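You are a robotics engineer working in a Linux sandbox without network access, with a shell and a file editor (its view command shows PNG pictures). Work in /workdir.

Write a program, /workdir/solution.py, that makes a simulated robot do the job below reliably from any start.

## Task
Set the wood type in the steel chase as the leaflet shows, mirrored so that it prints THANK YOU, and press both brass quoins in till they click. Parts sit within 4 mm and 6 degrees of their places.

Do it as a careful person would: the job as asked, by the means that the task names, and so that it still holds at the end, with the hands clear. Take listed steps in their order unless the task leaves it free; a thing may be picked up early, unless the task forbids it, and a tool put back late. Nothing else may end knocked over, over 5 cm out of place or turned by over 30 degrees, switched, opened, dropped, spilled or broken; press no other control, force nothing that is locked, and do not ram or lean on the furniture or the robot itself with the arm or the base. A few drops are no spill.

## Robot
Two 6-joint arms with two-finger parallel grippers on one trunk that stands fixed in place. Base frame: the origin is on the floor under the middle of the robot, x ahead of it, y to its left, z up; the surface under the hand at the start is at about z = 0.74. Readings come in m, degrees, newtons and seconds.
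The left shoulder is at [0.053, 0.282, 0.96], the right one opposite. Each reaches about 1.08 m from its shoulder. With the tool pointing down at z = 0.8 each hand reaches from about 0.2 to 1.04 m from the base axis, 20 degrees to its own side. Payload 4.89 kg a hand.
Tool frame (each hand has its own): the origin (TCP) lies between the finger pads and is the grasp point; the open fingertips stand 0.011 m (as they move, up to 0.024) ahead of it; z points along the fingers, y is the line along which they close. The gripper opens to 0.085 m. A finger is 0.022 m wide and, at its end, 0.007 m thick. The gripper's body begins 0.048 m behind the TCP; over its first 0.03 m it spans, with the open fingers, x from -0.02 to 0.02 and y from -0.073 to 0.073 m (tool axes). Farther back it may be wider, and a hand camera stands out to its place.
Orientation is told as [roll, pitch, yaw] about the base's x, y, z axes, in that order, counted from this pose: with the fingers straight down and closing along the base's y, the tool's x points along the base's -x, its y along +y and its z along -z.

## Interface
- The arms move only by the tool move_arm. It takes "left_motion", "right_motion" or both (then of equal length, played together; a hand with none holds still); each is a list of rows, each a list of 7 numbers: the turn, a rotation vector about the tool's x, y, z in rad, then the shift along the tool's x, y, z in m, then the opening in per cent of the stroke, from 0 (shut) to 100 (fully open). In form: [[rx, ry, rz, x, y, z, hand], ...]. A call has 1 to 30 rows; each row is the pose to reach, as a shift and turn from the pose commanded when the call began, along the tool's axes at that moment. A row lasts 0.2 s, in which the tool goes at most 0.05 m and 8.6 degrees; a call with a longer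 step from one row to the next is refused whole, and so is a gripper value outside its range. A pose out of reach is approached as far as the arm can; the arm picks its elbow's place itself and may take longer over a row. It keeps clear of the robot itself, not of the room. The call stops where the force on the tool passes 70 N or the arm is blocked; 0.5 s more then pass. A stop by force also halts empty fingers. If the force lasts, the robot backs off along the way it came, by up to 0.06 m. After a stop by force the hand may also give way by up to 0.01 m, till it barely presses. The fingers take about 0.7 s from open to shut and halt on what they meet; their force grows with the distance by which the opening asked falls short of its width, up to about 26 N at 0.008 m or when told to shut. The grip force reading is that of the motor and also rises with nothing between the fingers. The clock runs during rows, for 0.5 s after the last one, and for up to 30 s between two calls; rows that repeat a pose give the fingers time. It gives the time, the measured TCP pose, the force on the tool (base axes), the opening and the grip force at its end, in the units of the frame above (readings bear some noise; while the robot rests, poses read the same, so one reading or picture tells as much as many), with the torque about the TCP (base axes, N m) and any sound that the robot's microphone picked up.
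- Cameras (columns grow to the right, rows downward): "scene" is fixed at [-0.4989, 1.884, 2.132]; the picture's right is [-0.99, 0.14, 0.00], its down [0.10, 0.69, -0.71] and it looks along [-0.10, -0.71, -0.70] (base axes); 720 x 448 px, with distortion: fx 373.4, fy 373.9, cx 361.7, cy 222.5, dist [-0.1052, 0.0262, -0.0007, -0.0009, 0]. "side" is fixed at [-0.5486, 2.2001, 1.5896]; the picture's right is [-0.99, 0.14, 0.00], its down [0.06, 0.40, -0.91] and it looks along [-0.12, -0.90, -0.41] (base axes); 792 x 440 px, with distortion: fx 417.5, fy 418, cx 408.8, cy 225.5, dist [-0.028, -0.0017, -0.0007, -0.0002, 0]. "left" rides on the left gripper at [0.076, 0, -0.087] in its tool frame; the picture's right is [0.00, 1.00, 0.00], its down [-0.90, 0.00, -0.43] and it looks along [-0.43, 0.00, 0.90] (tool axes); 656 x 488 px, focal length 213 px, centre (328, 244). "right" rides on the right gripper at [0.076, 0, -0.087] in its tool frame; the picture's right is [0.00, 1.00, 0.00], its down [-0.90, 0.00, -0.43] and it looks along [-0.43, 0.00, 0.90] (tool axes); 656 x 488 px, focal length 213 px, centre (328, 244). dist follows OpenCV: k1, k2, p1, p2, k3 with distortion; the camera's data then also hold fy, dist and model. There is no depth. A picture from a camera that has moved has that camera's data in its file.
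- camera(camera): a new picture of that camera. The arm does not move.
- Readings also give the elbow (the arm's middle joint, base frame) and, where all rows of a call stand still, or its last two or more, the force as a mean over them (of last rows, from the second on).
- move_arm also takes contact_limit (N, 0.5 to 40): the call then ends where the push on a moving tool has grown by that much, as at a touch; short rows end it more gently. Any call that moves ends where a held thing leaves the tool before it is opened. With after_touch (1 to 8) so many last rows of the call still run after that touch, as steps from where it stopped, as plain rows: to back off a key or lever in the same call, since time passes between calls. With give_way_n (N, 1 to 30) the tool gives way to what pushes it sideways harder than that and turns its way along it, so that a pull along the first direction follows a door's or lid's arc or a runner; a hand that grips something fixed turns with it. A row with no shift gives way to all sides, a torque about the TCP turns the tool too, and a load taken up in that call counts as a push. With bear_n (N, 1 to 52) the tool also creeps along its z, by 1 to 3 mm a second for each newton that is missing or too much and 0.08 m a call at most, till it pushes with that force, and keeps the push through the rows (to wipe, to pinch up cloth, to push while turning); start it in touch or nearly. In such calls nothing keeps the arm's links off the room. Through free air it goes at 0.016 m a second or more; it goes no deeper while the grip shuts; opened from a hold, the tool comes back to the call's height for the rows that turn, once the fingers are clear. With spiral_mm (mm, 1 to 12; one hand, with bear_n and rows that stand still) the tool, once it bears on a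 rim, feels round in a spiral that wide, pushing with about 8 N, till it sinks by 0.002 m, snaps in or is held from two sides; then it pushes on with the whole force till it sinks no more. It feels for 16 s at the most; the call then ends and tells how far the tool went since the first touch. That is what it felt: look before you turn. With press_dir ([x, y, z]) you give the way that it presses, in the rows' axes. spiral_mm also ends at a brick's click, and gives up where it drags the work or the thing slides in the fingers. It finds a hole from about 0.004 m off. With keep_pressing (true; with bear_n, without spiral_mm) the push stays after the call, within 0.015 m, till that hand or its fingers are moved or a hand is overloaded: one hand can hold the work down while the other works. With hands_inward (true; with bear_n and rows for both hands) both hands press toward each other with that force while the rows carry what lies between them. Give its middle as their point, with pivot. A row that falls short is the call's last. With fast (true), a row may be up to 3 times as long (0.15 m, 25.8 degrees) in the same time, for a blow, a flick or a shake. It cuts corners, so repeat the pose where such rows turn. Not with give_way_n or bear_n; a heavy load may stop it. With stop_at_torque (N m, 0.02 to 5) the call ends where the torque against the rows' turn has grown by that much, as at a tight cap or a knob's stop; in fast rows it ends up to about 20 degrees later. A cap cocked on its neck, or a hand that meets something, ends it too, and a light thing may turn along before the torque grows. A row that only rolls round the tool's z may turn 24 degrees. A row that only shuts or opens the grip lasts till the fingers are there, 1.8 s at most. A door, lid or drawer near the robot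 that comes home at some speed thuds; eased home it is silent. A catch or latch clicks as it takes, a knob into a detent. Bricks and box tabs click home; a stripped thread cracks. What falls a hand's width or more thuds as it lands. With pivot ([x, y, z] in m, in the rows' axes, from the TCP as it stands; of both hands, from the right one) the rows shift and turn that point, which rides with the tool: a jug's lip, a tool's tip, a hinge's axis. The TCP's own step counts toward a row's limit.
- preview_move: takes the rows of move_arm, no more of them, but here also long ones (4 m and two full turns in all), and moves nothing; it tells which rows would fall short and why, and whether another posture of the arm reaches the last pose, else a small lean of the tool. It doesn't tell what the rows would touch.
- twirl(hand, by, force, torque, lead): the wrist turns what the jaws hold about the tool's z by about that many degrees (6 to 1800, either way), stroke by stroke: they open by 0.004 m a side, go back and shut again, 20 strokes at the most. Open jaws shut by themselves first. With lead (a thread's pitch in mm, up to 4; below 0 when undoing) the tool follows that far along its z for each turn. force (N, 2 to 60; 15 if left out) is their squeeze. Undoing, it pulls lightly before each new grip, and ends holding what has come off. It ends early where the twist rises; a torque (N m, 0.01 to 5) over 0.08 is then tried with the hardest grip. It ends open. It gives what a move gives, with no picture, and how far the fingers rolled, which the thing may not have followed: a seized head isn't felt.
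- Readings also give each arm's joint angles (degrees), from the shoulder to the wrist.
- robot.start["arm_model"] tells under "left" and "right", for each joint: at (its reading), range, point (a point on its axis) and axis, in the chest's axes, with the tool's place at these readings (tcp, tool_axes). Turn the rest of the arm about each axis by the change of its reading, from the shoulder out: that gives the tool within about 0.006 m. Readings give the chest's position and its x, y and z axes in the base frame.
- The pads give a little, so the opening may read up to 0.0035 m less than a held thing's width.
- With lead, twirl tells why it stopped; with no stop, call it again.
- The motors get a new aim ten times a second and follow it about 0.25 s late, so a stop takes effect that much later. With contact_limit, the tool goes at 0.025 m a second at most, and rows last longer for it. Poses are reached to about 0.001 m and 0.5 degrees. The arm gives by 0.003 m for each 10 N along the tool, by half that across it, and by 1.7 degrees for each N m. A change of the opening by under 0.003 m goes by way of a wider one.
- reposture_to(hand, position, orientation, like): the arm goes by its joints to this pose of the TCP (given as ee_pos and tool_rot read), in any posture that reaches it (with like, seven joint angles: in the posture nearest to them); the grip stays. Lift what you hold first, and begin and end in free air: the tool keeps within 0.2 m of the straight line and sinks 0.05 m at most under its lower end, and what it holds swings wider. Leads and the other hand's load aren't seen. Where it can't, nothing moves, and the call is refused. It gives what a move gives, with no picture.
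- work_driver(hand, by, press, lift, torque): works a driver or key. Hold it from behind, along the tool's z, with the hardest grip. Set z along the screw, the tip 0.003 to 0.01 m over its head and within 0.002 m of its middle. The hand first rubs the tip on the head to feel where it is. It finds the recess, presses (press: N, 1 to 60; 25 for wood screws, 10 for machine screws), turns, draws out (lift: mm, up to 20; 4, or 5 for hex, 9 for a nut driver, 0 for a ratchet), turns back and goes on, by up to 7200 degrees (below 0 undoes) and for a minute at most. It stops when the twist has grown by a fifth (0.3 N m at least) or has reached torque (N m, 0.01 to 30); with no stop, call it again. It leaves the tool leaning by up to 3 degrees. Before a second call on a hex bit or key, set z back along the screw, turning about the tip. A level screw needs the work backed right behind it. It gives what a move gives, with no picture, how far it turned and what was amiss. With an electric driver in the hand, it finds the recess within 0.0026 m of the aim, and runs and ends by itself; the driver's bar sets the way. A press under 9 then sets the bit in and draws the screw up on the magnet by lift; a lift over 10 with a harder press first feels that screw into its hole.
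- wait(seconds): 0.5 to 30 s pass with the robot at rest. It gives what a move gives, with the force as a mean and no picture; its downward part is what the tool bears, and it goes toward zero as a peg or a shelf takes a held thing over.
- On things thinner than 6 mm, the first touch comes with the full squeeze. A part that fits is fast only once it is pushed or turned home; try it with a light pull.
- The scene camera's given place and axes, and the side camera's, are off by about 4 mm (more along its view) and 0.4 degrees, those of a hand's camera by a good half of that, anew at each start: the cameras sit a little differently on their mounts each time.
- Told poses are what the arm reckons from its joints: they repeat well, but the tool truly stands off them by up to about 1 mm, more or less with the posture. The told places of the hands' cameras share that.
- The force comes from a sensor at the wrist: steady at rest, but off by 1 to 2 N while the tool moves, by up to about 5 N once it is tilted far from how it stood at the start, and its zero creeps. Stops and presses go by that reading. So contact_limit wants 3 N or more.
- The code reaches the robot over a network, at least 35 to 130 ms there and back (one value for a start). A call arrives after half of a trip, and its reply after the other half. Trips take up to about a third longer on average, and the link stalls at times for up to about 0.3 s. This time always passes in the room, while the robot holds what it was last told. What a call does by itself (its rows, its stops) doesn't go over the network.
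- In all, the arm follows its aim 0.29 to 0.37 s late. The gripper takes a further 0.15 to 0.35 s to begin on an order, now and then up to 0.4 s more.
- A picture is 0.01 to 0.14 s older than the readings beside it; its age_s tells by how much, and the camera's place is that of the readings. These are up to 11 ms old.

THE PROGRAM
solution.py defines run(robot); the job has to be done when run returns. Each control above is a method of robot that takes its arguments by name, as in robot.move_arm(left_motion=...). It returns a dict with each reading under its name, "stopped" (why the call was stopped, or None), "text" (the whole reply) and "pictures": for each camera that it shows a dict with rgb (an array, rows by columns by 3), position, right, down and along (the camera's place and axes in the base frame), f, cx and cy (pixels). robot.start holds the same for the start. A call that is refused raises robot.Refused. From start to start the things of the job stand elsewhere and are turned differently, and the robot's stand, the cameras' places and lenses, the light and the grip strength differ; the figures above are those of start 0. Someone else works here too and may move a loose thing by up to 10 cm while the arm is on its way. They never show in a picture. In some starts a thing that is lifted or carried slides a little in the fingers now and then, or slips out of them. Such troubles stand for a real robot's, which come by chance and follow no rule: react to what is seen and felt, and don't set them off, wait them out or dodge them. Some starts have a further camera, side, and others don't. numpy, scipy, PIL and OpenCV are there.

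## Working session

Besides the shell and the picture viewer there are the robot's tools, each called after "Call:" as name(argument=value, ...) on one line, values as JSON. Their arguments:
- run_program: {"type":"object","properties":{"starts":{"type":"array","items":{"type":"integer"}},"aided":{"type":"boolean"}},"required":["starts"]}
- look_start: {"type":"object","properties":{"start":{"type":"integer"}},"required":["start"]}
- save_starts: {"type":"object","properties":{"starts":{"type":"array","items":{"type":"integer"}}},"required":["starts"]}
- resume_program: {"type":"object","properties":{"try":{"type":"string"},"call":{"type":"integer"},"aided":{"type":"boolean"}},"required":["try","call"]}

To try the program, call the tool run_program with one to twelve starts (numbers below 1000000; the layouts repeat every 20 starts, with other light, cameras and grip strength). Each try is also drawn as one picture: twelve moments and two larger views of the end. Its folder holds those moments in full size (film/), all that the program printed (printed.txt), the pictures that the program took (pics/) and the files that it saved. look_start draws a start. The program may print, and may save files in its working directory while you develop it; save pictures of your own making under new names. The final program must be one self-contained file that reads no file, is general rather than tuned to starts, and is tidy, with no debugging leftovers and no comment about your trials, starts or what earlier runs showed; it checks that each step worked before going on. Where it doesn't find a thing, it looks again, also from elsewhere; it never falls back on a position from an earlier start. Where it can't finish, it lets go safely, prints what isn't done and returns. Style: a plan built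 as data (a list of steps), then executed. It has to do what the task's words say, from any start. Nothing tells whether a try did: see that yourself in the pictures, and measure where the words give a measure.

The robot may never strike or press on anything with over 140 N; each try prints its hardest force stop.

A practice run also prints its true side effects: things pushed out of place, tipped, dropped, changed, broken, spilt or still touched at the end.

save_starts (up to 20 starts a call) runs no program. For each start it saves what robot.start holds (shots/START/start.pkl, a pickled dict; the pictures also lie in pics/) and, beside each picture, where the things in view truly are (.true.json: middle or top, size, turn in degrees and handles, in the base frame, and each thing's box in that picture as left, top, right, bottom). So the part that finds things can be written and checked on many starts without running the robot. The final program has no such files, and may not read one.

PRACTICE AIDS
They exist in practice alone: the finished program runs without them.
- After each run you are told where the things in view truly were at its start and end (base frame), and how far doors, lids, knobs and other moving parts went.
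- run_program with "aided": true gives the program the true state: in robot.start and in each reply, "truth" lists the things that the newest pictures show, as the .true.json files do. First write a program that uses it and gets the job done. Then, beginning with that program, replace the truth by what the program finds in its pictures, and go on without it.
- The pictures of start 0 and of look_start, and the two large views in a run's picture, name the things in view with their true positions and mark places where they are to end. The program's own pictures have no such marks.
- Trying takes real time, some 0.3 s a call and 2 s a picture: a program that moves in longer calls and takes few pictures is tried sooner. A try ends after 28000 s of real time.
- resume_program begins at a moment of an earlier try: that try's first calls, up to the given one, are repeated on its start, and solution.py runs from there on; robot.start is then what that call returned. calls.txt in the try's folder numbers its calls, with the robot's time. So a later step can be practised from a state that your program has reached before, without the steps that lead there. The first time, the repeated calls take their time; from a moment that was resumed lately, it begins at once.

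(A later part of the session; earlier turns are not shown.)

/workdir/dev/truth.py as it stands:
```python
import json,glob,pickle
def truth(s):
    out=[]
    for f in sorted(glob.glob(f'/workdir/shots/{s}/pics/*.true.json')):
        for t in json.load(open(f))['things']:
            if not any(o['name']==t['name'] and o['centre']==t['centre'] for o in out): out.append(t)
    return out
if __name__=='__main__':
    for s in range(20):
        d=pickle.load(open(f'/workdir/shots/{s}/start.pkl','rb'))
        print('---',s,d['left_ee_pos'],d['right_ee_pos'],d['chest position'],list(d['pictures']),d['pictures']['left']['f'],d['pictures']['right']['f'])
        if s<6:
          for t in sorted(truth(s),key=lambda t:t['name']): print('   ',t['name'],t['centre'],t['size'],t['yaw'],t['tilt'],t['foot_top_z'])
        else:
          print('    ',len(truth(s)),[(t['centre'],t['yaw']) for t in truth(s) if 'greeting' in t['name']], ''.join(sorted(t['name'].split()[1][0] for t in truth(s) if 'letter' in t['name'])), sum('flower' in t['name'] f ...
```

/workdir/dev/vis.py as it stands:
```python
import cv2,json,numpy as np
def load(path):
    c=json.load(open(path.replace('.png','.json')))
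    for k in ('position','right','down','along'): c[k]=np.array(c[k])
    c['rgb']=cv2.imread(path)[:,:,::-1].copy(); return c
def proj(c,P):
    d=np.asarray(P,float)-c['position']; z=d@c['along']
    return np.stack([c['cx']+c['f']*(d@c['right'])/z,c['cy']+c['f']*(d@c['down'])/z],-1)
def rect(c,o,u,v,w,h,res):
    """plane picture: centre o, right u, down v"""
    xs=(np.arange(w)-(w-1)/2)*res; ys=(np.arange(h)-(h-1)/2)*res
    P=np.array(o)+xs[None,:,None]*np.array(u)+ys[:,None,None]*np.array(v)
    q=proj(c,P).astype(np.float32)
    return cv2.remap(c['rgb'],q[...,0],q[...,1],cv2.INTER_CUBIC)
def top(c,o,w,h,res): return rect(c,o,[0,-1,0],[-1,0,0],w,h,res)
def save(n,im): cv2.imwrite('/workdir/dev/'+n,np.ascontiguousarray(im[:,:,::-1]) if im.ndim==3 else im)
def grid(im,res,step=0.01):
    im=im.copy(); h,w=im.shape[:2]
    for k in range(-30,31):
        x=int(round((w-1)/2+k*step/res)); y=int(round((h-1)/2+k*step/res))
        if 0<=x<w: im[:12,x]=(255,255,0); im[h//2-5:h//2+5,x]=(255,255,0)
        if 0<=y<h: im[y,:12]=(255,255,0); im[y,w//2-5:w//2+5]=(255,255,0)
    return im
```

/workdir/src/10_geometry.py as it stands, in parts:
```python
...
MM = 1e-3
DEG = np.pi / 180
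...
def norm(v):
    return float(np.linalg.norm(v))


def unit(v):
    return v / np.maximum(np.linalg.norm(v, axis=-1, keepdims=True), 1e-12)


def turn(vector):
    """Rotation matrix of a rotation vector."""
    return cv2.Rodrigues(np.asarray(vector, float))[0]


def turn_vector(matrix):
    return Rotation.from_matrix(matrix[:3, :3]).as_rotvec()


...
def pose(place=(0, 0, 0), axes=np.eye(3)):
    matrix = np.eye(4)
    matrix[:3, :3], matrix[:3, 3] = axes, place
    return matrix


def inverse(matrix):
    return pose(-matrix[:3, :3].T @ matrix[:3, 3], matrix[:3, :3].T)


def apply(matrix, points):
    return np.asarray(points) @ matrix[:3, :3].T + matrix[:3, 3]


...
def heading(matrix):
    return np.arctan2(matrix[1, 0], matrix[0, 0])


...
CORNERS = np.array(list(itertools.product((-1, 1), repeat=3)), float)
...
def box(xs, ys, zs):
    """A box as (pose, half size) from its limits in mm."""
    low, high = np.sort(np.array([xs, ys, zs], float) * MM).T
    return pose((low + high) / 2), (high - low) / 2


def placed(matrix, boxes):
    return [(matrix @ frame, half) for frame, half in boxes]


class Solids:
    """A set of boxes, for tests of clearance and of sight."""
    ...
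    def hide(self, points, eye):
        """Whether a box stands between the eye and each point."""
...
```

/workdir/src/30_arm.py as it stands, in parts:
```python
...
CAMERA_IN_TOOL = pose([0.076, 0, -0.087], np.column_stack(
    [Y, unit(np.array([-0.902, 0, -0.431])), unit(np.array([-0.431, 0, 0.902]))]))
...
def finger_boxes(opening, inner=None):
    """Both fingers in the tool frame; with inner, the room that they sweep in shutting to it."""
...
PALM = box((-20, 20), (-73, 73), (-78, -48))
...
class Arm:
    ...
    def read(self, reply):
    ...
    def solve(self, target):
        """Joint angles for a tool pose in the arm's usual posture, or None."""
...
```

```bash
cd /workdir/src; cat > 20_shapes.py <<'E'


# ---------------------------------------------------------------- the things of the job

BODY_EDGE, FACE_EDGE, GLYPH_EDGE = range(3)
Edges = namedtuple("Edges", "points tangents normals spans kinds")


def edge_points(a, b, spacing, normals, spans, kind):
    """Points along an edge, with the normals of its two faces and the way across each."""
    count = max(1, round(norm(b - a) / spacing) - 1)
    return [(a + (b - a) * k / (count + 1), unit(b - a), normals, spans, kind) for k in range(1, count + 1)]


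def rim_points(loop, z, depth, spacing, kind=BODY_EDGE):
    """The upper edge of a wall round a loop (mm) that has the material on its left."""
    corners = np.c_[loop, np.full(len(loop), z)] * MM
    rows = []
    for a, b in zip(corners, np.roll(corners, -1, axis=0)):
        out = np.cross(unit(b - a), Z)
        rows += edge_points(a, b, spacing, (Z, out), (-8 * MM * out, -depth * MM * Z), kind)
    return rows


def rectangle(half_x, half_y):
    return np.array([(half_x, -half_y), (half_x, half_y), (-half_x, half_y), (-half_x, -half_y)])


def stack_points(rings, spacing, top_kind):
    """The edges of a convex solid made of level rectangles (z, half x, half y in mm), foot first."""
    levels = [np.c_[rectangle(hx, hy), np.full(4, z)] * MM for z, hx, hy in rings]
    faces = [levels[-1], levels[0][::-1]]
    faces += [np.array([low[i - 1], low[i], high[i], high[i - 1]])
              for low, high in zip(levels, levels[1:]) for i in range(4)]
    sides = {}
    for face in faces:
        normal = unit(np.cross(face[1] - face[0], face[2] - face[1]))
        for i in range(4):
            a, b = face[i - 1], face[i]
            across = (face[i - 2] + face[i - 3] - a - b) / 2
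            sides.setdefault(tuple(sorted((tuple(a), tuple(b)))), []).append((normal, across))
    rows = []
    for (a, b), ((n0, s0), (n1, s1)) in sides.items():
        if n0 @ n1 < 0.99 and norm(np.subtract(a, b)) > 3 * MM:
            kind = top_kind if n0[2] > 0.99 else BODY_EDGE
            rows += edge_points(np.array(a), np.array(b), spacing, (n0, n1), (s0, s1), kind)
    return rows


class Shape:
    """A thing's model: x runs along the line of type, y to the letters' heads, z up."""

    def __init__(self, name, rows, boxes, size=None, glyph=(), either_way=False):
        self.name, self.boxes, self.glyph, self.either_way = name, boxes, glyph, either_way
        self.edges = Edges(*(np.array(column) for column in zip(*rows)))
        self.half = None if size is None else np.array(size) * MM / 2


def plain_shape(name, size, spacing=3 * MM, rings=None):
    hx, hy, hz = np.array(size) / 2
    rows = stack_points(rings or [(-hz, hx, hy), (hz, hx, hy)], spacing, BODY_EDGE)
    return Shape(name, rows, [box((-hx, hx), (-hy, hy), (-hz, hz))], size, either_way=True)


TYPE_BODY, TYPE_SHANK, RELIEF = 30.0, 20.0, 3.0


def type_shape(name, width, outlines, either_way=False):
    """A block of type; outlines give its raised glyph, as seen from above, in 0.1 mm."""
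    hx, hy, hz = width / 2, TYPE_BODY / 2, TYPE_SHANK / 2
    glyph = [np.array(loop.split(), float).reshape(-1, 2) / 10 for loop in outlines.split(";")]
    rows = stack_points([(-hz, hx, hy), (hz, hx, hy)], 3 * MM, FACE_EDGE)
    for loop in glyph:
        rows += rim_points(loop, hz + RELIEF, RELIEF, 3 * MM, GLYPH_EDGE)
    boxes = [box((-hx, hx), (-hy, hy), (-hz, hz + RELIEF))]
    return Shape(name, rows, boxes, (width, TYPE_BODY, TYPE_SHANK), glyph, either_way)


#TYPES
BLANK = plain_shape("unread block", (24, 24, 24))
BAR = plain_shape("bar", (154, 22, 18), 5 * MM)
QUOIN = plain_shape("quoin", (16, 30, 21), rings=[(-10.5, 5.2, 15), (-3.5, 8, 15), (9.7, 8, 15), (10.5, 7.2, 14.2)])

CHASE_HEIGHT, POCKET_DEPTH, BOARD_HEIGHT = 14 * MM, 10 * MM, 9 * MM
POCKET_X, POCKET_Y, NOTCH_X, NOTCH_Y = 69.5, 42.2, 77.6, 11.6
CHASE_MARK = 48.6 * MM * Y
TABLE_Z = 0.74


def chase_shape():
    """The chase, with its origin in the middle of its top."""
    quarter = np.array([(POCKET_X, POCKET_Y), (POCKET_X, NOTCH_Y), (NOTCH_X, NOTCH_Y)])
    half = np.vstack([quarter, quarter[::-1] * (1, -1)])
    rows = rim_points(rectangle(86.7, 57.7), 0, 14, 6 * MM) + rim_points(np.vstack([half, -half]), 0, 10, 5 * MM)
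    boxes = [box((-87, 87), (-58, 58), (-14, -10))]
    for s in (-1, 1):
        boxes += [box((-87, 87), (s * POCKET_Y, s * 58), (-10, 0)), box((s * NOTCH_X, s * 87), (-58, 58), (-10, 0))]
        boxes += [box((s * POCKET_X, s * 87), (t * NOTCH_Y, t * 58), (-10, 0)) for t in (-1, 1)]
    return Shape("chase", rows, boxes)


def board_shape():
    """The work board, with its origin in the middle of its top and its rail toward y."""
    rows = rim_points(rectangle(300, 150), 0, 9, 12 * MM)
    rows = [row for row in rows if row[0][1] < 138 * MM]
    return Shape("board", rows, [box((-300, 300), (-150, 150), (-9, 0)), box((-300, 300), (142, 150), (0, 22))])


CHASE, BOARD = chase_shape(), board_shape()


class Thing:
    """A shape at a pose. An unread block has a size of its own."""

    def __init__(self, shape, frame, stretch=(1, 1, 1), score=0.0):
        self.shape, self.frame, self.stretch, self.score = shape, frame, np.array(stretch, float), score

    @property
    def place(self):
        return self.frame[:3, 3]

    @property
    def half(self):
        return self.shape.half * self.stretch

    @property
    def boxes(self):
        return [(self.frame @ frame, half * self.stretch) for frame, half in self.shape.boxes]

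    def at(self, frame):
        return Thing(self.shape, frame, self.stretch, self.score)
E
cat > 40_view.py <<'E'


# ---------------------------------------------------------------- pictures

def sample(image, pixels):
    pixels = pixels.astype(np.float32)
    return cv2.remap(image, pixels[..., 0], pixels[..., 1], cv2.INTER_LINEAR, borderMode=cv2.BORDER_REPLICATE)


def disc(diameter):
    return cv2.getStructuringElement(cv2.MORPH_ELLIPSE, (int(diameter) | 1,) * 2)


class View:
    """A hand camera's picture, with the place from which it was taken."""

    def __init__(self, picture, arm):
        self.arm = arm
        self.rgb = np.asarray(picture["rgb"], np.float32)
        self.focal, self.centre = picture["f"], np.array([picture["cx"], picture["cy"]])
        axes = np.column_stack([picture["right"], picture["down"], picture["along"]])
        self.told = pose(picture["position"], Rotation.from_matrix(axes).as_matrix())
        self.tool = self.told @ inverse(CAMERA_IN_TOOL)
        self.gripper = placed(self.tool, [(frame, half + 1.5 * MM) for frame, half in finger_boxes(arm.opening) + [PALM]])

    @property
    def camera(self):
        return self.told @ self.arm.mount

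    @property
    def eye(self):
        return self.camera[:3, 3]

    def project(self, points, camera=None):
        """Pixels of the points; those behind the camera land far outside the picture."""
        camera = self.camera if camera is None else camera
        local = (points - camera[:3, 3]) @ camera[:3, :3]
        pixels = self.centre + self.focal * local[..., :2] / np.maximum(local[..., 2:], 1e-3)
        return np.where(local[..., 2:] > 0.01, pixels, -1e4)

    def covers(self, pixels, margin=4):
        limit = np.array([self.rgb.shape[1], 0.8 * self.rgb.shape[0]]) - margin
        return ((pixels > margin) & (pixels < limit)).all(-1)

    def on_level(self, pixel, z):
        ray = self.camera[:3, :3] @ np.r_[(pixel - self.centre) / self.focal, 1]
        return self.eye + ray * (z - self.eye[2]) / ray[2]

    def scale_at(self, point):
        """Pixels to a metre."""
        return self.focal / max((point - self.eye) @ self.camera[:3, 2], 0.02)

    def stencil(self, boxes):
        """Mask of the pixels that the boxes cover."""
        mask = np.zeros(self.rgb.shape[:2], np.uint8)
        for frame, half in boxes:
            pixels = self.project(apply(frame, CORNERS * half))
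            if np.abs(pixels).max() < 9000:
                cv2.fillConvexPoly(mask, cv2.convexHull(np.round(pixels).astype(np.int32)), 1)
        return mask

    @cached_property
    def root(self):
        return np.sqrt(self.rgb + 4)

    @cached_property
    def tints(self):
        """Log ratios red to green and green to blue."""
        logs = np.log(cv2.GaussianBlur(self.rgb, (0, 0), 0.7) + 8)
        return logs[..., :2] - logs[..., 1:]

    @property
    def colour(self):
        """The tints, counted from the grey of the steel."""
        return self.tints - self.arm.grey.astype(np.float32)

    @cached_property
    def woodiness(self):
        """High on bare wood, low on black or red ink, in shade and in glare alike."""
        return self.rgb[..., 1] - 0.5 * self.rgb[..., 2]

    @cached_property
    def solidity(self):
        """Near 1 on wood and brass, near 0 on the table, the board and the steel."""
        warm = np.clip((self.colour.sum(2) - 0.08) / 0.12, 0, 1)
        span = 11 * MM * self.focal / max(self.eye[2] - TABLE_Z, 0.1)
        light = self.rgb.min(2)
        glare = cv2.morphologyEx(light, cv2.MORPH_TOPHAT, np.ones((int(4 * span) | 1,) * 2, np.uint8))
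        glare = ((glare > 35) & (light > 190)).astype(np.uint8)
        glare = cv2.morphologyEx(glare, cv2.MORPH_OPEN, disc(span / 3)) * cv2.dilate(warm, disc(span))
        return cv2.morphologyEx(np.maximum(warm, glare), cv2.MORPH_CLOSE, disc(0.8 * span))


# ---------------------------------------------------------------- fitting shapes to pictures

Seen = namedtuple("Seen", "index points pixels normals slopes")


def visible_edges(thing, view, screens, outline=False):
    """The edge points that show in a view, with their outward normals in the picture.

    slopes tells by how many pixels a point moves along its normal when shifted by a metre.
    """
    edges, axes, camera = thing.shape.edges, thing.frame[:3, :3], view.camera
    points = apply(thing.frame, edges.points * thing.stretch)
    local = (points - camera[:3, 3]) @ camera[:3, :3]
    rays = local / np.maximum(local[:, 2:], 1e-3)
    to_camera = axes.T @ camera[:3, :3]
    facing = np.einsum("nfk,nk->nf", edges.normals @ to_camera, local) < 0
    planes = np.cross(rays, edges.tangents @ to_camera)
    planes /= np.maximum(np.linalg.norm(planes[:, :2], axis=1, keepdims=True), 1e-9)
    slopes = planes * view.focal / np.maximum(local[:, 2:], 1e-3)
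    spans = np.einsum("nfk,nk->nf", edges.spans @ to_camera, slopes)
    inward = np.where(facing[:, 0], spans[:, 0], spans[:, 1])
    signs = np.where(inward > 0, -1.0, 1.0)[:, None]
    pixels = view.centre + view.focal * rays[:, :2]
    keep = facing.any(1) & view.covers(pixels) & (local[:, 2] > 0.03)
    if outline:
        keep &= (facing[:, 0] != facing[:, 1]) & (edges.kinds != GLYPH_EDGE)
    else:
        keep &= ~(facing & (np.abs(spans) > 0.5) & (np.abs(spans) < 2)).any(1)
        keep &= (edges.kinds != GLYPH_EDGE) | (facing[:, 0] & ~(facing[:, 1] & (np.abs(spans[:, 1]) > 0.5)))
    index = np.flatnonzero(keep)
    index = index[~screens.hide(points[index], camera[:3, 3])]
    return Seen(index, points[index], pixels[index], (planes[:, :2] * signs)[index],
                (slopes * signs)[index] @ camera[:3, :3].T)


def profiles(image, seen, offsets):
    """The picture across each edge point, averaged over a short stretch of the edge."""
    across = seen.pixels[:, None] + offsets[None, :, None] * seen.normals[:, None]
    along = (seen.normals[:, ::-1] * (1, -1))[:, None]
    return sum(sample(image, across + k * along) for k in (-1, 0, 1)) / 3


def find_edges(thing, view, seen, reach):
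    """Offset (px) and strength (0 to 1) of the picture's edge next to each point."""
    offsets = np.arange(-reach - 1.25, reach + 1.3, 0.5)
    colours, wood = profiles(view.root, seen, offsets), profiles(view.woodiness, seen, offsets)
    steps = np.linalg.norm(colours[:, 3:] - colours[:, :-3], axis=2)
    rising = wood[:, 3:] > wood[:, :-3]
    kinds = thing.shape.edges.kinds[seen.index][:, None]
    steps *= np.where(kinds == GLYPH_EDGE, rising, np.where((kinds == FACE_EDGE) & rising, 0.3, 1))
    offsets = (offsets[3:] + offsets[:-3]) / 2
    peaks = (steps[:, 1:-1] >= steps[:, :-2]) & (steps[:, 1:-1] > steps[:, 2:])
    merit = peaks * np.sqrt(steps[:, 1:-1]) * np.exp(-0.5 * (offsets[1:-1] / reach) ** 2)
    rows, best = np.arange(len(steps)), merit.argmax(1) + 1
    before, peak, after = (steps[rows, best + k] for k in (-1, 0, 1))
    fine = np.clip(0.25 * (before - after) / np.minimum(before - 2 * peak + after, -1e-6), -0.25, 0.25)
    return offsets[best] + fine, np.clip((peak - 0.2) / 1.0, 0, 1) * (merit.max(1) > 0)


def find_outline(evidence, seen, reach):
    """Offset (px) and strength of the place where the evidence turns from thing to ground."""
    offsets = np.arange(-np.ceil(reach) - 3, np.ceil(reach) + 4)
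    total = np.cumsum(profiles(evidence, seen, offsets), axis=1)
    offsets = offsets + 0.5
    rows, best = np.arange(len(total)), (total - 1.5 * (offsets / reach) ** 2)[:, 3:-3].argmax(1) + 3
    inside, outside = total[rows, best] - total[rows, best - 3], total[rows, best] - total[rows, best + 3]
    return offsets[best], np.clip((inside + outside) / 6, 0, 1)


def leeway(shift, rotation, stretch=1e-4):
    """How far a fit may stray from its start: shifts in mm, turns in degrees, stretch as a ratio."""
    return np.r_[np.ones(3) * shift * MM, np.ones(3) * rotation * DEG, np.ones(3) * stretch]


def fit(thing, views, others, sigmas, reaches=(3, 2, 1.5), axes=np.eye(3), evidence=None, held=False):
    """Moves a thing until its edges lie on those in the views, and scores the match from 0 to 1.

    others are boxes that may hide it. sigmas hold along the given axes. With evidence, a map
    for each view, only the outline is fitted, and reaches are in mm instead of pixels.
    """
    start, thing = thing, thing.at(thing.frame)
    screens = [Solids(others + ([] if held else view.gripper)) for view in views]
    weigh = np.eye(9)
    weigh[:3, :3] = weigh[3:6, 3:6] = axes.T
    weigh /= sigmas[:, None]
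    for reach in reaches:
        rows, offsets, strengths, widths = [], [], [], []
        for k, view in enumerate(views):
            seen = visible_edges(thing, view, screens[k], evidence is not None)
            if len(seen.index) < 6:
                continue
            if evidence is None:
                width, (offset, strength) = reach, find_edges(thing, view, seen, reach)
            else:
                width = max(2.0, reach * MM * view.scale_at(thing.place))
                offset, strength = find_outline(evidence[k], seen, width)
            stretches = (seen.slopes @ thing.frame[:3, :3]) * thing.shape.edges.points[seen.index]
            rows.append(np.hstack([seen.slopes, np.cross(seen.points - thing.place, seen.slopes), stretches]))
            offsets.append(offset)
            strengths.append(strength)
            widths.append(np.full(len(offset), width))
        if not rows:
            thing.score = 0.0
            return thing
        rows, offsets, strengths, widths = (np.concatenate(a) for a in (rows, offsets, strengths, widths))
        strayed = weigh @ np.r_[thing.place - start.place, turn_vector(thing.frame @ inverse(start.frame)),
                                thing.stretch - start.stretch]
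        step = np.zeros(9)
        for tolerance in (1.0, 0.5, 0.3):
            weights = strengths / (1 + ((offsets - rows @ step) / (tolerance * widths)) ** 2)
            step = np.linalg.solve(rows.T @ (rows * weights[:, None]) + weigh.T @ weigh,
                                   rows.T @ (weights * offsets) - weigh.T @ strayed)
        thing.frame = pose(thing.place + step[:3], turn(step[3:6]) @ thing.frame[:3, :3])
        thing.stretch = np.clip(thing.stretch + step[6:], 0.5, 1.5)
    slack = 0.7 if evidence is None else 1.5
    thing.score = float(np.mean(strengths * np.exp(-0.5 * ((offsets - rows @ step) / slack) ** 2)))
    return thing


# ---------------------------------------------------------------- chase, board and camera calibration

def find_chase(view, z, others=()):
    """The chase as one view shows it, found from its red mark, or None."""
    red = view.tints[..., 0] - np.median(view.tints[..., 0]) - view.tints[..., 1] + np.median(view.tints[..., 1])
    count, _, stats, centres = cv2.connectedComponentsWithStats((red > 0.22).astype(np.uint8))
    contrast = cv2.morphologyEx(view.root.sum(2), cv2.MORPH_GRADIENT, disc(3))
    contrast = cv2.GaussianBlur(np.minimum(contrast, 4), (0, 0), 1.2)
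    guesses = []
    for k in range(1, count):
        mark = view.on_level(centres[k], z)
        area = stats[k, cv2.CC_STAT_AREA] / (view.scale_at(mark) * MM) ** 2
        if not (25 < area < 400 and norm(mark - view.eye) < 0.7 and view.covers(centres[k])):
            continue
        for yaw, size in itertools.product(np.arange(0, 360, 2) * DEG, (0.96, 1, 1.04)):
            axes = turn(yaw * Z)
            middle = view.eye + (mark - view.eye) / size - axes @ CHASE_MARK
            pixels = view.project(CHASE.edges.points[::2] @ axes.T + middle)
            guesses.append(((sample(contrast, pixels[None])[0] * view.covers(pixels)).mean(), pose(middle, axes)))
    guesses.sort(key=lambda guess: -guess[0])
    fits = [fit(Thing(CHASE, frame), [view], list(others), leeway(6, (0.5, 0.5, 3)), (4, 3, 2, 1.5, 1.5))
            for _, frame in guesses[:4]]
    return max((f for f in fits if f.score > 0.45), key=lambda f: f.score, default=None)


def calibrate(arm, views, z):
    """Sets the mount and the grey of an arm's camera from its views of the chase; gives the chase."""
    arm.mount = np.eye(4)
    sightings = []
    for view in views:
        chase = find_chase(view, z)
        if chase is not None:
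            seen = visible_edges(chase, view, Solids(view.gripper))
            offsets, strengths = find_edges(chase, view, seen, 1.5)
            sightings.append((view, chase, seen, seen.pixels + offsets[:, None] * seen.normals, strengths))
    if len(sightings) < 5:
        return None
    last = sightings[-1][1]

    def unpack(x):
        return pose(x[:3], turn(x[3:6])), pose(last.place + x[6:9], turn((heading(last.frame) + x[9]) * Z))

    def misfit(x):
        mount, frame = unpack(x)
        parts = [x[:6] / leeway(4, 0.3)[:6]]
        for view, _, seen, pixels, strengths in sightings:
            expected = view.project(apply(frame, CHASE.edges.points[seen.index]), view.told @ mount)
            parts.append(strengths * ((expected - pixels) * seen.normals).sum(1))
        return np.concatenate(parts)

    rough = least_squares(misfit, np.zeros(10), x_scale=MM, loss="soft_l1")
    best = least_squares(misfit, rough.x, x_scale=MM, loss="cauchy", f_scale=0.7)
    if np.median(np.abs(best.fun)) > 0.6:
        return None
    arm.mount, frame = unpack(best.x)
    steel = apply(frame, rectangle(78, 50) @ np.eye(2, 3) * MM)
    arm.grey = np.median([sample(view.tints, view.project(steel)[None])[0] for view, *_ in sightings], axis=(0, 1))
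    return Thing(CHASE, frame, score=1.0)


def level_grid(centre, size, cell, z):
    """Points of a level raster round a centre: rows along x, columns along y."""
    xs, ys = (c + np.arange(-s / 2, s / 2 + cell / 2, cell) for c, s in zip(centre, size))
    return np.stack(np.broadcast_arrays(xs[:, None], ys[None], z), axis=-1)


def find_board(views, chase):
    """The board, found as the blue rectangle round the chase."""
    z = chase.place[2] - CHASE_HEIGHT
    grid = level_grid(chase.place[:2], (0.8, 1.0), 2 * MM, z)
    votes = np.zeros(grid.shape[:2])
    for view in views:
        pixels = view.project(grid)
        open_view = view.covers(pixels) & (sample(view.stencil(view.gripper), pixels) == 0)
        votes += open_view * np.where(sample(view.colour.sum(2), pixels) < -0.11, 1.5, -1)
    blue = cv2.morphologyEx((votes > 0).astype(np.uint8), cv2.MORPH_OPEN, disc(9))
    count, labels, stats, _ = cv2.connectedComponentsWithStats(blue)
    if count < 2:
        return None
    points = grid[labels == 1 + stats[1:, cv2.CC_STAT_AREA].argmax()][:, :2].astype(np.float32)
    corners = np.c_[cv2.boxPoints(cv2.minAreaRect(points)), np.full(4, z)]
    depth = min(corners[1] - corners[0], corners[2] - corners[1], key=norm)
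    back = unit(depth) * np.sign(depth[0])
    middle = corners.mean(0) + (0.15 - norm(depth) / 2) * back
    guess = Thing(BOARD, pose(middle, np.column_stack([np.cross(back, Z), back, Z])))
    board = fit(guess, views, [], leeway((10, 10, 0.1), (0.01, 0.01, 2)), (5, 3, 2, 1.5))
    return board if board.score > 0.2 else None
E
cd /workdir/dev; cat > h.py <<'E'
"""offline harness"""
import sys,glob,json,pickle,time,re,os
sys.path.insert(0,'/workdir/dev')
src=''.join(open(f).read() for f in sorted(glob.glob('/workdir/src/[0-9]*.py')))
open('/workdir/dev/_all.py','w').write(src)
exec(compile(src,'/workdir/dev/_all.py','exec'))
from vis import load,save,rect
from truth import truth
np.set_printoptions(precision=2,suppress=True,linewidth=200)
class FakeArm:
    def __init__(s,side): s.side=side; s.mount=np.eye(4); s.grey=np.zeros(2); s.opening=0.085; s.sign=1 if side=='left' else -1
def views_of(run,arm): return [View(load(f),arm) for f in sorted(glob.glob(f'/workdir/runs/{run}/pics/*_{arm.side}.png'))]
def draw(view,things,centre=None,size=60,scale=4,others=[]):
    im=np.clip(view.rgb,0,255).astype(np.uint8)
    if centre is None: o=np.zeros(2); im=cv2.resize(im,None,fx=scale,fy=scale,interpolation=cv2.INTER_CUBIC)
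    else:
        o=np.round(view.project(centre)-size/2)
        im=cv2.warpAffine(im,np.array([[scale,0,-o[0]*scale+(scale-1)/2],[0,scale,-o[1]*scale+(scale-1)/2]],float),(size*scale,size*scale),flags=cv2.INTER_CUBIC)
    for t in things:
        s=visible_edges(t,view,Solids(others))
        for p in s.pixels: cv2.circle(im,tuple(np.round((p-o)*scale+(scale-1)/2).astype(int)),1,(0,255,0),-1)
    return im
def tile(ims,cols):
    ims=list(ims)
    while len(ims)%cols: ims.append(ims[0]*0)
    return np.vstack([np.hstack(ims[i:i+cols]) for i in range(0,len(ims),cols)])
E
cat > t_cal.py <<'E'
from h import *
for s in (1,2,6,9,13,17,18,4):
    allv=[]
    for side in ('left','right'):
        A=FakeArm(side); V=views_of(f'006_start{s}',A); t=time.time()
        c0=find_chase(V[0],0.763)
        c=calibrate(A,V[4:],0.763)
        print(s,side,None if c0 is None else (c0.place*1000,round(c0.score,2)),'|',c.place*1000,round(heading(c.frame)/DEG,2),'mount',A.mount[:3,3]*1000,turn_vector(A.mount)/DEG,A.grey,round(time.time()-t,1))
        allv+=V[1:]
    t=time.time(); b=find_board(allv,c); print('   board',b.place*1000,round(heading(b.frame)/DEG,2),round(b.score,2),round(time.time()-t,1))
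E
python3 t_cal.py
```

```text
1 left (array([538.9 ,  -2.84, 762.49]), 0.91) | [538.9   -0.11 761.99] -89.84 mount [1.34 0.73 3.32] [ 0.34 -0.03  0.06] [-0.03  0.02] 2.3
1 right None | [538.59  -0.48 762.53] -89.94 mount [-3.68  2.25 -5.84] [ 0.11 -0.27  0.12] [-0.05 -0.05] 2.6
   board [598.98  -0.47 748.33] -89.98 0.46 0.9
2 left None | [538.13  -0.33 762.14] -90.06 mount [ 1.99 -2.14 -2.  ] [-0.37  0.14  0.39] [0.01 0.03] 2.5
2 right (array([537.94,   2.11, 756.5 ]), 0.69) | [537.72  -0.53 761.76] -89.94 mount [-1.17 -2.76 -2.81] [-0.46 -0.02  0.01] [0.02 0.03] 2.6
   board [598.    -0.01 747.82] -90.01 0.45 0.6
6 left (array([873.79, -97.92, 749.89]), 0.63) | [539.54   0.13 763.11] -89.91 mount [ 2.17 -2.3  -7.17] [-0.19 -0.03 -0.31] [-0.04  0.03] 2.4
6 right (array([844.95, 152.27, 749.13]), 0.48) | [539.95  -0.51 763.21] -90.03 mount [-1.08 -3.04 -3.91] [0.11 0.24 0.15] [-0.05  0.03] 2.3
   board [599.86  -0.12 748.94] -89.99 0.56 0.6
9 left (array([813.96,  48.74, 742.46]), 0.54) | [539.17   0.94 763.7 ] -89.53 mount [-0.23 -0.82  3.  ] [-0.03  0.33 -0.4 ] [-0.02 -0.03] 2.2
9 right None | [539.82   0.78 761.45] -89.88 mount [-0.79  1.11 -1.38] [0.03 0.16 0.06] [-0.03 -0.01] 2.0
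   board [599.95   0.91 747.54] -89.92 0.45 0.6
13 left None | [538.63  49.48 761.94] -89.97 mount [ 0.24 -2.13  2.54] [-0.02  0.16  0.19] [0.04 0.02] 2.6
13 right (array([819.03, 167.75, 749.09]), 0.54) | [539.27  49.23 762.91] -90.08 mount [-0.38  0.4  -2.27] [ 0.08 -0.01 -0.24] [0.03 0.02] 2.7
   board [599.34  49.01 748.74] -90.04 0.49 0.7
17 left None | [539.93  -0.59 762.34] -90.0 mount [-0.57  0.11  0.22] [0.04 0.29 0.02] [0.02 0.03] 2.2
17 right (array([540.75,   3.29, 760.09]), 0.87) | [539.83   0.12 762.5 ] -89.95 mount [ 0.31 -0.59 -0.9 ] [-0.15 -0.09 -0.36] [0.01 0.02] 2.5
   board [600.14   0.12 748.28] -90.01 0.59 0.7
18 left (array([540.39,  -2.37, 758.75]), 0.64) | [539.15   1.08 763.67] -89.9 mount [ 2.2   0.83 -0.38] [ 0.26 -0.21 -0.02] [-0.08 -0.1 ] 2.5
18 right (array([ 843.63, -168.33,  748.65]), 0.55) | [539.18   1.76 761.51] -89.99 mount [0.49 0.39 3.1 ] [ 0.01  0.12 -0.02] [-0.02 -0.05] 2.3
   board [599.2    1.87 747.58] -89.99 0.45 0.7
4 left (array([540.85,  -3.5 , 760.68]), 0.87) | [539.19  -0.75 763.14] -90.01 mount [-0.41  0.31 -0.8 ] [0.26 0.2  0.37] [-0.02  0.02] 2.5
4 right None | [539.97   0.   761.91] -90.07 mount [-0.78  2.13 -0.24] [0.09 0.14 0.5 ] [0.01 0.04] 2.4
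   board [599.45  -0.16 747.99] -90.03 0.47 0.8
```

```bash
cd /workdir/dev; cat > measure.py <<'E'
from h import *
T=json.load(open('/workdir/runs/005_start7/truth.json'))
out={}; tiles=[]
for side,sg in (('right',-1),('left',1)):
    A=FakeArm(side); V=views_of('005_start7',A)[1:]
    c=calibrate(A,V[:12],0.763); print(side,c.place*1000)
    i=13
    for t in T:
        if ('block' in t['name'] or 'quoin' in t['name']) and (t['centre'][1]+0.05)*sg>0:
            vs=V[i:i+2]; i+=2
            if 'quoin' in t['name']: continue
            w=t['size'][0]*1000
            sh=Shape('x',stack_points([(-10,w/2,15),(10,w/2,15)],2*MM,FACE_EDGE),[box((-w/2,w/2),(-15,15),(-10,10))],(w,30,20))
            th=Thing(sh,pose(np.array(t['centre'])-0.0022*Z,turn(t['yaw']*DEG*Z)))
            th=fit(th,vs+V[:12],[],leeway(3,(.2,.2,3)),(3,2,1.5))
            f=fit(th,vs,[],leeway(2,(.2,.2,3),0.1),(1.5,1.5,1.2,1.2))
            print(t['name'],t['size'],(f.half*2000),(f.place-t['centre'])*1000,round(heading(f.frame)/DEG-t['yaw'],1),round(f.score,2))
            th=fit(th,vs[:1],[],leeway((2,2,.01),(.02,.02,3)),(1.5,1.5,1.2))
            res=0.05; g=np.stack(np.meshgrid(np.arange(-16,16,res)+res/2,-(np.arange(-16,16,res)+res/2),[13.]),-1)[:,:,0]*MM
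            px=vs[0].project(apply(th.frame,g)).astype(np.float32)
            im=cv2.remap(vs[0].woodiness,px[...,0],px[...,1],cv2.INTER_CUBIC)
            inner=(abs(g[...,0])<w/2*MM-0.0008)&(abs(g[...,1])<0.0142)
            v=im[inner]; thr=cv2.threshold(np.clip(v,0,255).astype(np.uint8),0,255,cv2.THRESH_OTSU)[0]
            m=((im<thr)&inner).astype(np.uint8); m=cv2.morphologyEx(m,cv2.MORPH_OPEN,disc(15))
            cs,hi=cv2.findContours(m,cv2.RETR_CCOMP,cv2.CHAIN_APPROX_NONE)
            loops=[]
            for cc in cs:
                if cv2.contourArea(cc)<2000: continue
                p=cv2.approxPolyDP(cc,9 if t['name'][7] in 'ou' or 'flow' in t['name'] else 16,True)[:,0]
                loops.append(np.c_[p[:,0]*res-16,16-p[:,1]*res])
            print('     ',' ; '.join(' '.join('%d,%d'%tuple(np.round(q*10)) for q in l) for l in loops))
E
python3 measure.py
```

```text
right [538.61 -50.44 762.45]
letter t block [0.022, 0.03, 0.023] [22.12 29.92 19.4 ] [-0.05 -0.37 -1.81] 0.2 0.94
      -90,128 -89,90 -36,86 -24,74 -23,-128 24,-131 50,-77 43,-10 26,30 27,78 93,88 94,126
letter h block [0.025, 0.03, 0.023] [25.27 29.99 19.45] [-0.02 -0.38 -1.95] -0.5 0.92
      -108,128 -116,-140 -54,-140 -53,-45 -14,-21 50,-24 56,-128 108,-129 106,124 59,124 52,27 -16,24 -54,32 -56,128
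flower type block [0.021, 0.03, 0.023] [20.7  29.99 19.47] [ 0.35 -0.11 -2.07] 0.5 0.91
      41,104 2,86 -33,101 -46,98 -55,80 -54,38 -91,12 -89,-8 -78,-24 -43,-31 -54,-78 -50,-92 -38,-101 -19,-94 1,-72 26,-99 47,-98 57,-74 49,-35 75,-26 91,-9 87,18 52,43 55,90
letter o block [0.028, 0.03, 0.023] [27.61 30.   19.35] [-0.38 -0.56 -1.63] -0.1 0.9
      -1,130 -54,119 -97,88 -132,34 -132,-27 -123,-31 -122,-48 -105,-78 -71,-111 -38,-125 1,-129 51,-120 94,-89 114,-50 122,1 115,53 90,95 50,121 ; 9,86 35,74 37,55 48,51 67,-7 58,-49 45,-68 7,-89 -22,-85 -49,-66 -64,-41 -70,-6 -66,34 -52,64 -32,80
letter u block [0.025, 0.03, 0.023] [24.78 30.03 19.49] [-0.61 -0.95 -1.8 ] -0.5 0.84
      -106,128 -117,112 -117,-36 -110,-40 -108,-59 -94,-88 -60,-118 -16,-131 35,-127 70,-113 97,-80 107,-50 106,126 58,126 55,-52 37,-78 7,-87 -31,-78 -53,-45 -54,128
flower type block [0.021, 0.03, 0.023] [20.76 30.09 19.59] [ 0.17 -0.99 -2.03] 0.1 0.94
      42,101 29,101 7,85 -34,101 -48,98 -56,80 -52,39 -78,24 -90,8 -84,-17 -48,-37 -54,-75 -44,-98 -28,-98 4,-76 22,-97 47,-100 57,-82 57,-41 90,-11 93,28 66,44 56,59 55,88
letter e block [0.021, 0.03, 0.023] [21.57 30.17 19.46] [-0.14 -0.29 -1.92] 0.1 0.88
      88,126 -84,128 -83,86 41,80 42,21 -69,22 -75,-7 -70,-21 40,-21 46,-61 38,-86 -90,-85 -96,-141 89,-127
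left [539.23 -50.08 761.9 ]
letter a block [0.026, 0.03, 0.023] [26.06 30.12 19.22] [-0.01 -0.04 -1.69] 0.9 0.9
      25,128 -30,122 -88,-52 -122,-112 -120,-141 -57,-141 -41,-68 38,-74 67,-130 111,-126 ; 0,56 23,-1 16,-18 -20,-18 -23,6
letter n block [0.024, 0.03, 0.023] [23.97 29.87 20.79] [ 0.04 -0.11 -1.19] 0.3 0.82
      -110,142 -103,-124 -47,-127 32,-1 52,-8 58,-124 100,-125 111,138 ; -10,45 -53,-28 -58,11 -40,41
letter k block [0.023, 0.03, 0.023] [22.63 29.98 19.23] [-0.47  0.1  -1.46] -0.1 0.73
      -84,142 -87,123 -9,15 -94,-127 -46,-126 29,-14 55,-32 58,-125 95,-125 104,-26 97,127 59,128 42,43 -45,142
letter y block [0.027, 0.03, 0.023] [26.67 30.22 19.31] [ 0.05 -0.06 -1.51] -0.1 0.89
      112,128 64,128 2,35 -62,124 -110,124 -28,-20 -23,-130 126,-140 127,-100 112,-84 66,-88 38,-77 33,-20 105,98
letter l block [0.019, 0.03, 0.023] [19.58 30.19 19.45] [ 0.18 -0.04 -2.09] -0.4 0.88
      76,130 35,127 29,-76 -79,-83 -80,-133 79,-125 87,27
```

```bash
cd /workdir/src; python3 - <<'E'
s=open('20_shapes.py').read()
types='''TYPE = {shape.name: shape for shape in (
    type_shape("T", 22.1, "-93 128 -93 87 -24 87 -24 -128 24 -128 24 87 93 87 93 128"),
    type_shape("H", 25.3, "-107 128 -107 -128 -55 -128 -55 -21 55 -21 55 -128 107 -128 107 128 55 128 55 27"
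                          " -55 27 -55 128"),
    type_shape("A", 26.1, "26 128 -26 128 -113 -128 -64 -128 -42 -68 42 -68 64 -128 113 -128; 0 70 27 -22 -27 -22"),
    type_shape("N", 24.0, "-101 128 -101 -128 -46 -128 56 46 56 -128 101 -128 101 128 46 128 -56 -46 -56 128", True),
    type_shape("K", 22.7, "97 128 55 128 55 18 -42 128 -88 128 -5 15 -96 -128 -47 -128 27 -13 55 -35 55 -128"
                          " 97 -128"),
    type_shape("Y", 26.7, "114 128 63 128 0 28 -63 128 -114 128 -25 -22 -25 -128 25 -128 25 -22"),
    type_shape("O", 27.6, "122 0 114 54 91 96 52 123 0 131 -52 123 -91 96 -114 54 -122 0 -114 -54 -91 -96 -52 -123"
                          " 0 -131 52 -123 91 -96 114 -54; 71 0 62 -50 35 -81 0 -89 -35 -81 -62 -50 -71 0 -62 50"
                          " -35 81 0 89 35 81 62 50", True),
    type_shape("U", 24.8, "-108 128 -108 -45 -95 -88 -60 -121 0 -132 60 -121 95 -88 108 -45 108 128 56 128 56 -45"
                          " 38 -78 0 -88 -38 -78 -56 -45 -56 128"),
    type_shape("flower", 20.7, "92 0 80 22 50 35 57 78 46 101 24 98 0 70 -24 98 -46 101 -57 78 -50 35 -80 22 -92 0"
                               " -80 -22 -50 -35 -57 -78 -46 -101 -24 -98 0 -70 24 -98 46 -101 57 -78 50 -35 80 -22", True),
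    type_shape("E", 21.4, "88 128 -84 128 -84 85 41 85 41 22 -72 22 -72 -21 41 -21 41 -85 -88 -85 -88 -128 88 -128"),
    type_shape("L", 19.4, "80 128 34 128 34 -83 -80 -83 -80 -128 80 -128"))}'''
open('20_shapes.py','w').write(s.replace('#TYPES',types))
E
cd ../dev; cat > measure2.py <<'E'
from h import *
import h
T=json.load(open('/workdir/runs/005_start7/truth.json'))
tiles=[]; jobs=[]
for side,sg in (('right',-1),('left',1)):
    A=FakeArm(side); V=views_of('005_start7',A)[1:]
    c=calibrate(A,V[:12],0.763)
    i=13
    for t in T:
        if ('block' in t['name'] or 'quoin' in t['name']) and (t['centre'][1]+0.05)*sg>0:
            vs=V[i:i+2]; i+=2
            sh=QUOIN if 'quoin' in t['name'] else TYPE['flower' if 'flower' in t['name'] else t['name'][7].upper()]
            th=Thing(sh,pose(np.array(t['centre'])-(0.0018 if sh is not QUOIN else 0)*Z,turn(t['yaw']*DEG*Z)))
            th=fit(th,vs,[],leeway(3,(.2,.2,3)),(3,2,1.5)); jobs.append((th,vs))
            fl=fit(th.at(th.frame@pose(axes=turn(np.pi*Z))),vs,[],leeway(3,(.2,.2,3)),(2,1.5,1.5))
            print(sh.name,(th.place-t['centre'])*1000,round(th.score,2),round(fl.score,2))
            tiles+=[draw(v,[th],th.place,70,3) for v in vs]
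    if sg<0:
        for t in T:
            if 'bar' in t['name']:
                f=fit(Thing(BAR,pose(t['centre'],turn(t['yaw']*DEG*Z))),V[:12],[],leeway(3,(.2,.2,3),.1),(3,2,1.5,1.5)); print('bar',f.half*2000,f.place*1000,f.score)
        rail=plain_shape('rail',(600,8,22),10*MM)
        f=fit(Thing(rail,pose([0.745,-0.05,0.760],turn(-90*DEG*Z))),V[:20],[],leeway(4,(.2,.2,1),.5),(5,4,3,2,1.5,1.5)); print('rail',f.half*2000,f.place*1000,f.score)
        save('b.png',np.vstack([draw(V[2],[f],scale=2)[:500],draw(V[10],[f],scale=2)[200:700]]))
save('a.png',tile(tiles,6))
for rel in (2.2,2.6,3.0,3.4,3.8):
    sc=[]
    for th,vs in jobs:
        if th.shape is QUOIN: continue
        e=th.shape.edges; p=e.points.copy(); p[e.kinds==GLYPH_EDGE,2]=(10+rel)*MM
        import copy; sh=copy.copy(th.shape); sh.edges=e._replace(points=p)
        sc.append(fit(Thing(sh,th.frame),vs,[],leeway(3,(.2,.2,3)),(1.5,1.5)).score)
    print(rel,np.mean(sc))
A=FakeArm('right'); V=views_of('004_start8',A)[1:]; calibrate(A,V[:9],0.763)
from scipy.optimize import minimize
def mk(x): return plain_shape('q',(16,30,21),1.5*MM,rings=[(-10.5,x[0],x[1]),(x[2],x[3],x[4]),(9.7,x[3],x[4]),(10.5,x[3]-.8,x[4]-.8)])
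best=[]
for x in itertools.product((4.5,5,5.5),(15,14),(-4.5,-3.5,-2.5,-1.5),(8,),(15,)):
    f=fit(Thing(mk(x),pose([0.41,0.053,0.7503],turn(-1*DEG*Z)@turn(np.pi*X))),V[9:14],[],leeway(3,(.2,.2,3)),(3,2,1.5)); best.append((f.score,x,f))
best.sort(key=lambda b:-b[0]); print([(round(b[0],2),b[1]) for b in best[:6]])
f=fit(best[0][2],V[9:14],[],leeway(3,(.2,.2,3),.1),(1.5,1.5)); print(f.half*2000)
save('c.png',tile([draw(v,[f],f.place,70,4) for v in V[9:14]],5))
E
python3 measure2.py
```

```text
T [-0.   -0.34 -2.13] 0.91 0.82
H [-0.03 -0.35 -2.07] 0.82 0.78
flower [ 0.37 -0.1  -2.26] 0.9 0.9
O [-0.3  -0.55 -1.93] 0.88 0.88
U [-0.6  -0.96 -2.  ] 0.85 0.66
flower [ 0.2  -0.98 -2.2 ] 0.92 0.92
E [-0.17 -0.2  -2.01] 0.82 0.69
bar [153.61  22.23  16.33] [696.85 -45.31 758.02] 0.9551680227229452
rail [600.09   8.01  21.09] [744.89 -50.33 759.09] 0.8718041972850273
A [-0.03 -0.09 -1.96] 0.81 0.59
N [ 0.02 -0.03 -2.04] 0.74 0.75
K [-0.42  0.02 -1.93] 0.72 0.5
Y [ 0.01 -0.05 -1.83] 0.87 0.63
quoin [ 0.25  0.04 -0.8 ] 0.74 0.73
quoin [-0.78 -0.15  0.6 ] 0.68 0.68
L [ 0.09 -0.11 -2.07] 0.83 0.61
2.2 0.8328508314052775
2.6 0.8430137010789559
3.0 0.8403607703445357
3.4 0.8250577134514487
3.8 0.8053352519428573
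[(0.67, (5, 14, -4.5, 8, 15)), (0.65, (5, 14, -3.5, 8, 15)), (0.64, (5.5, 14, -4.5, 8, 15)), (0.64, (5.5, 14, -3.5, 8, 15)), (0.62, (5, 14, -2.5, 8, 15)), (0.62, (5, 15, -4.5, 8, 15))]
[16.12 29.78 20.82]
```

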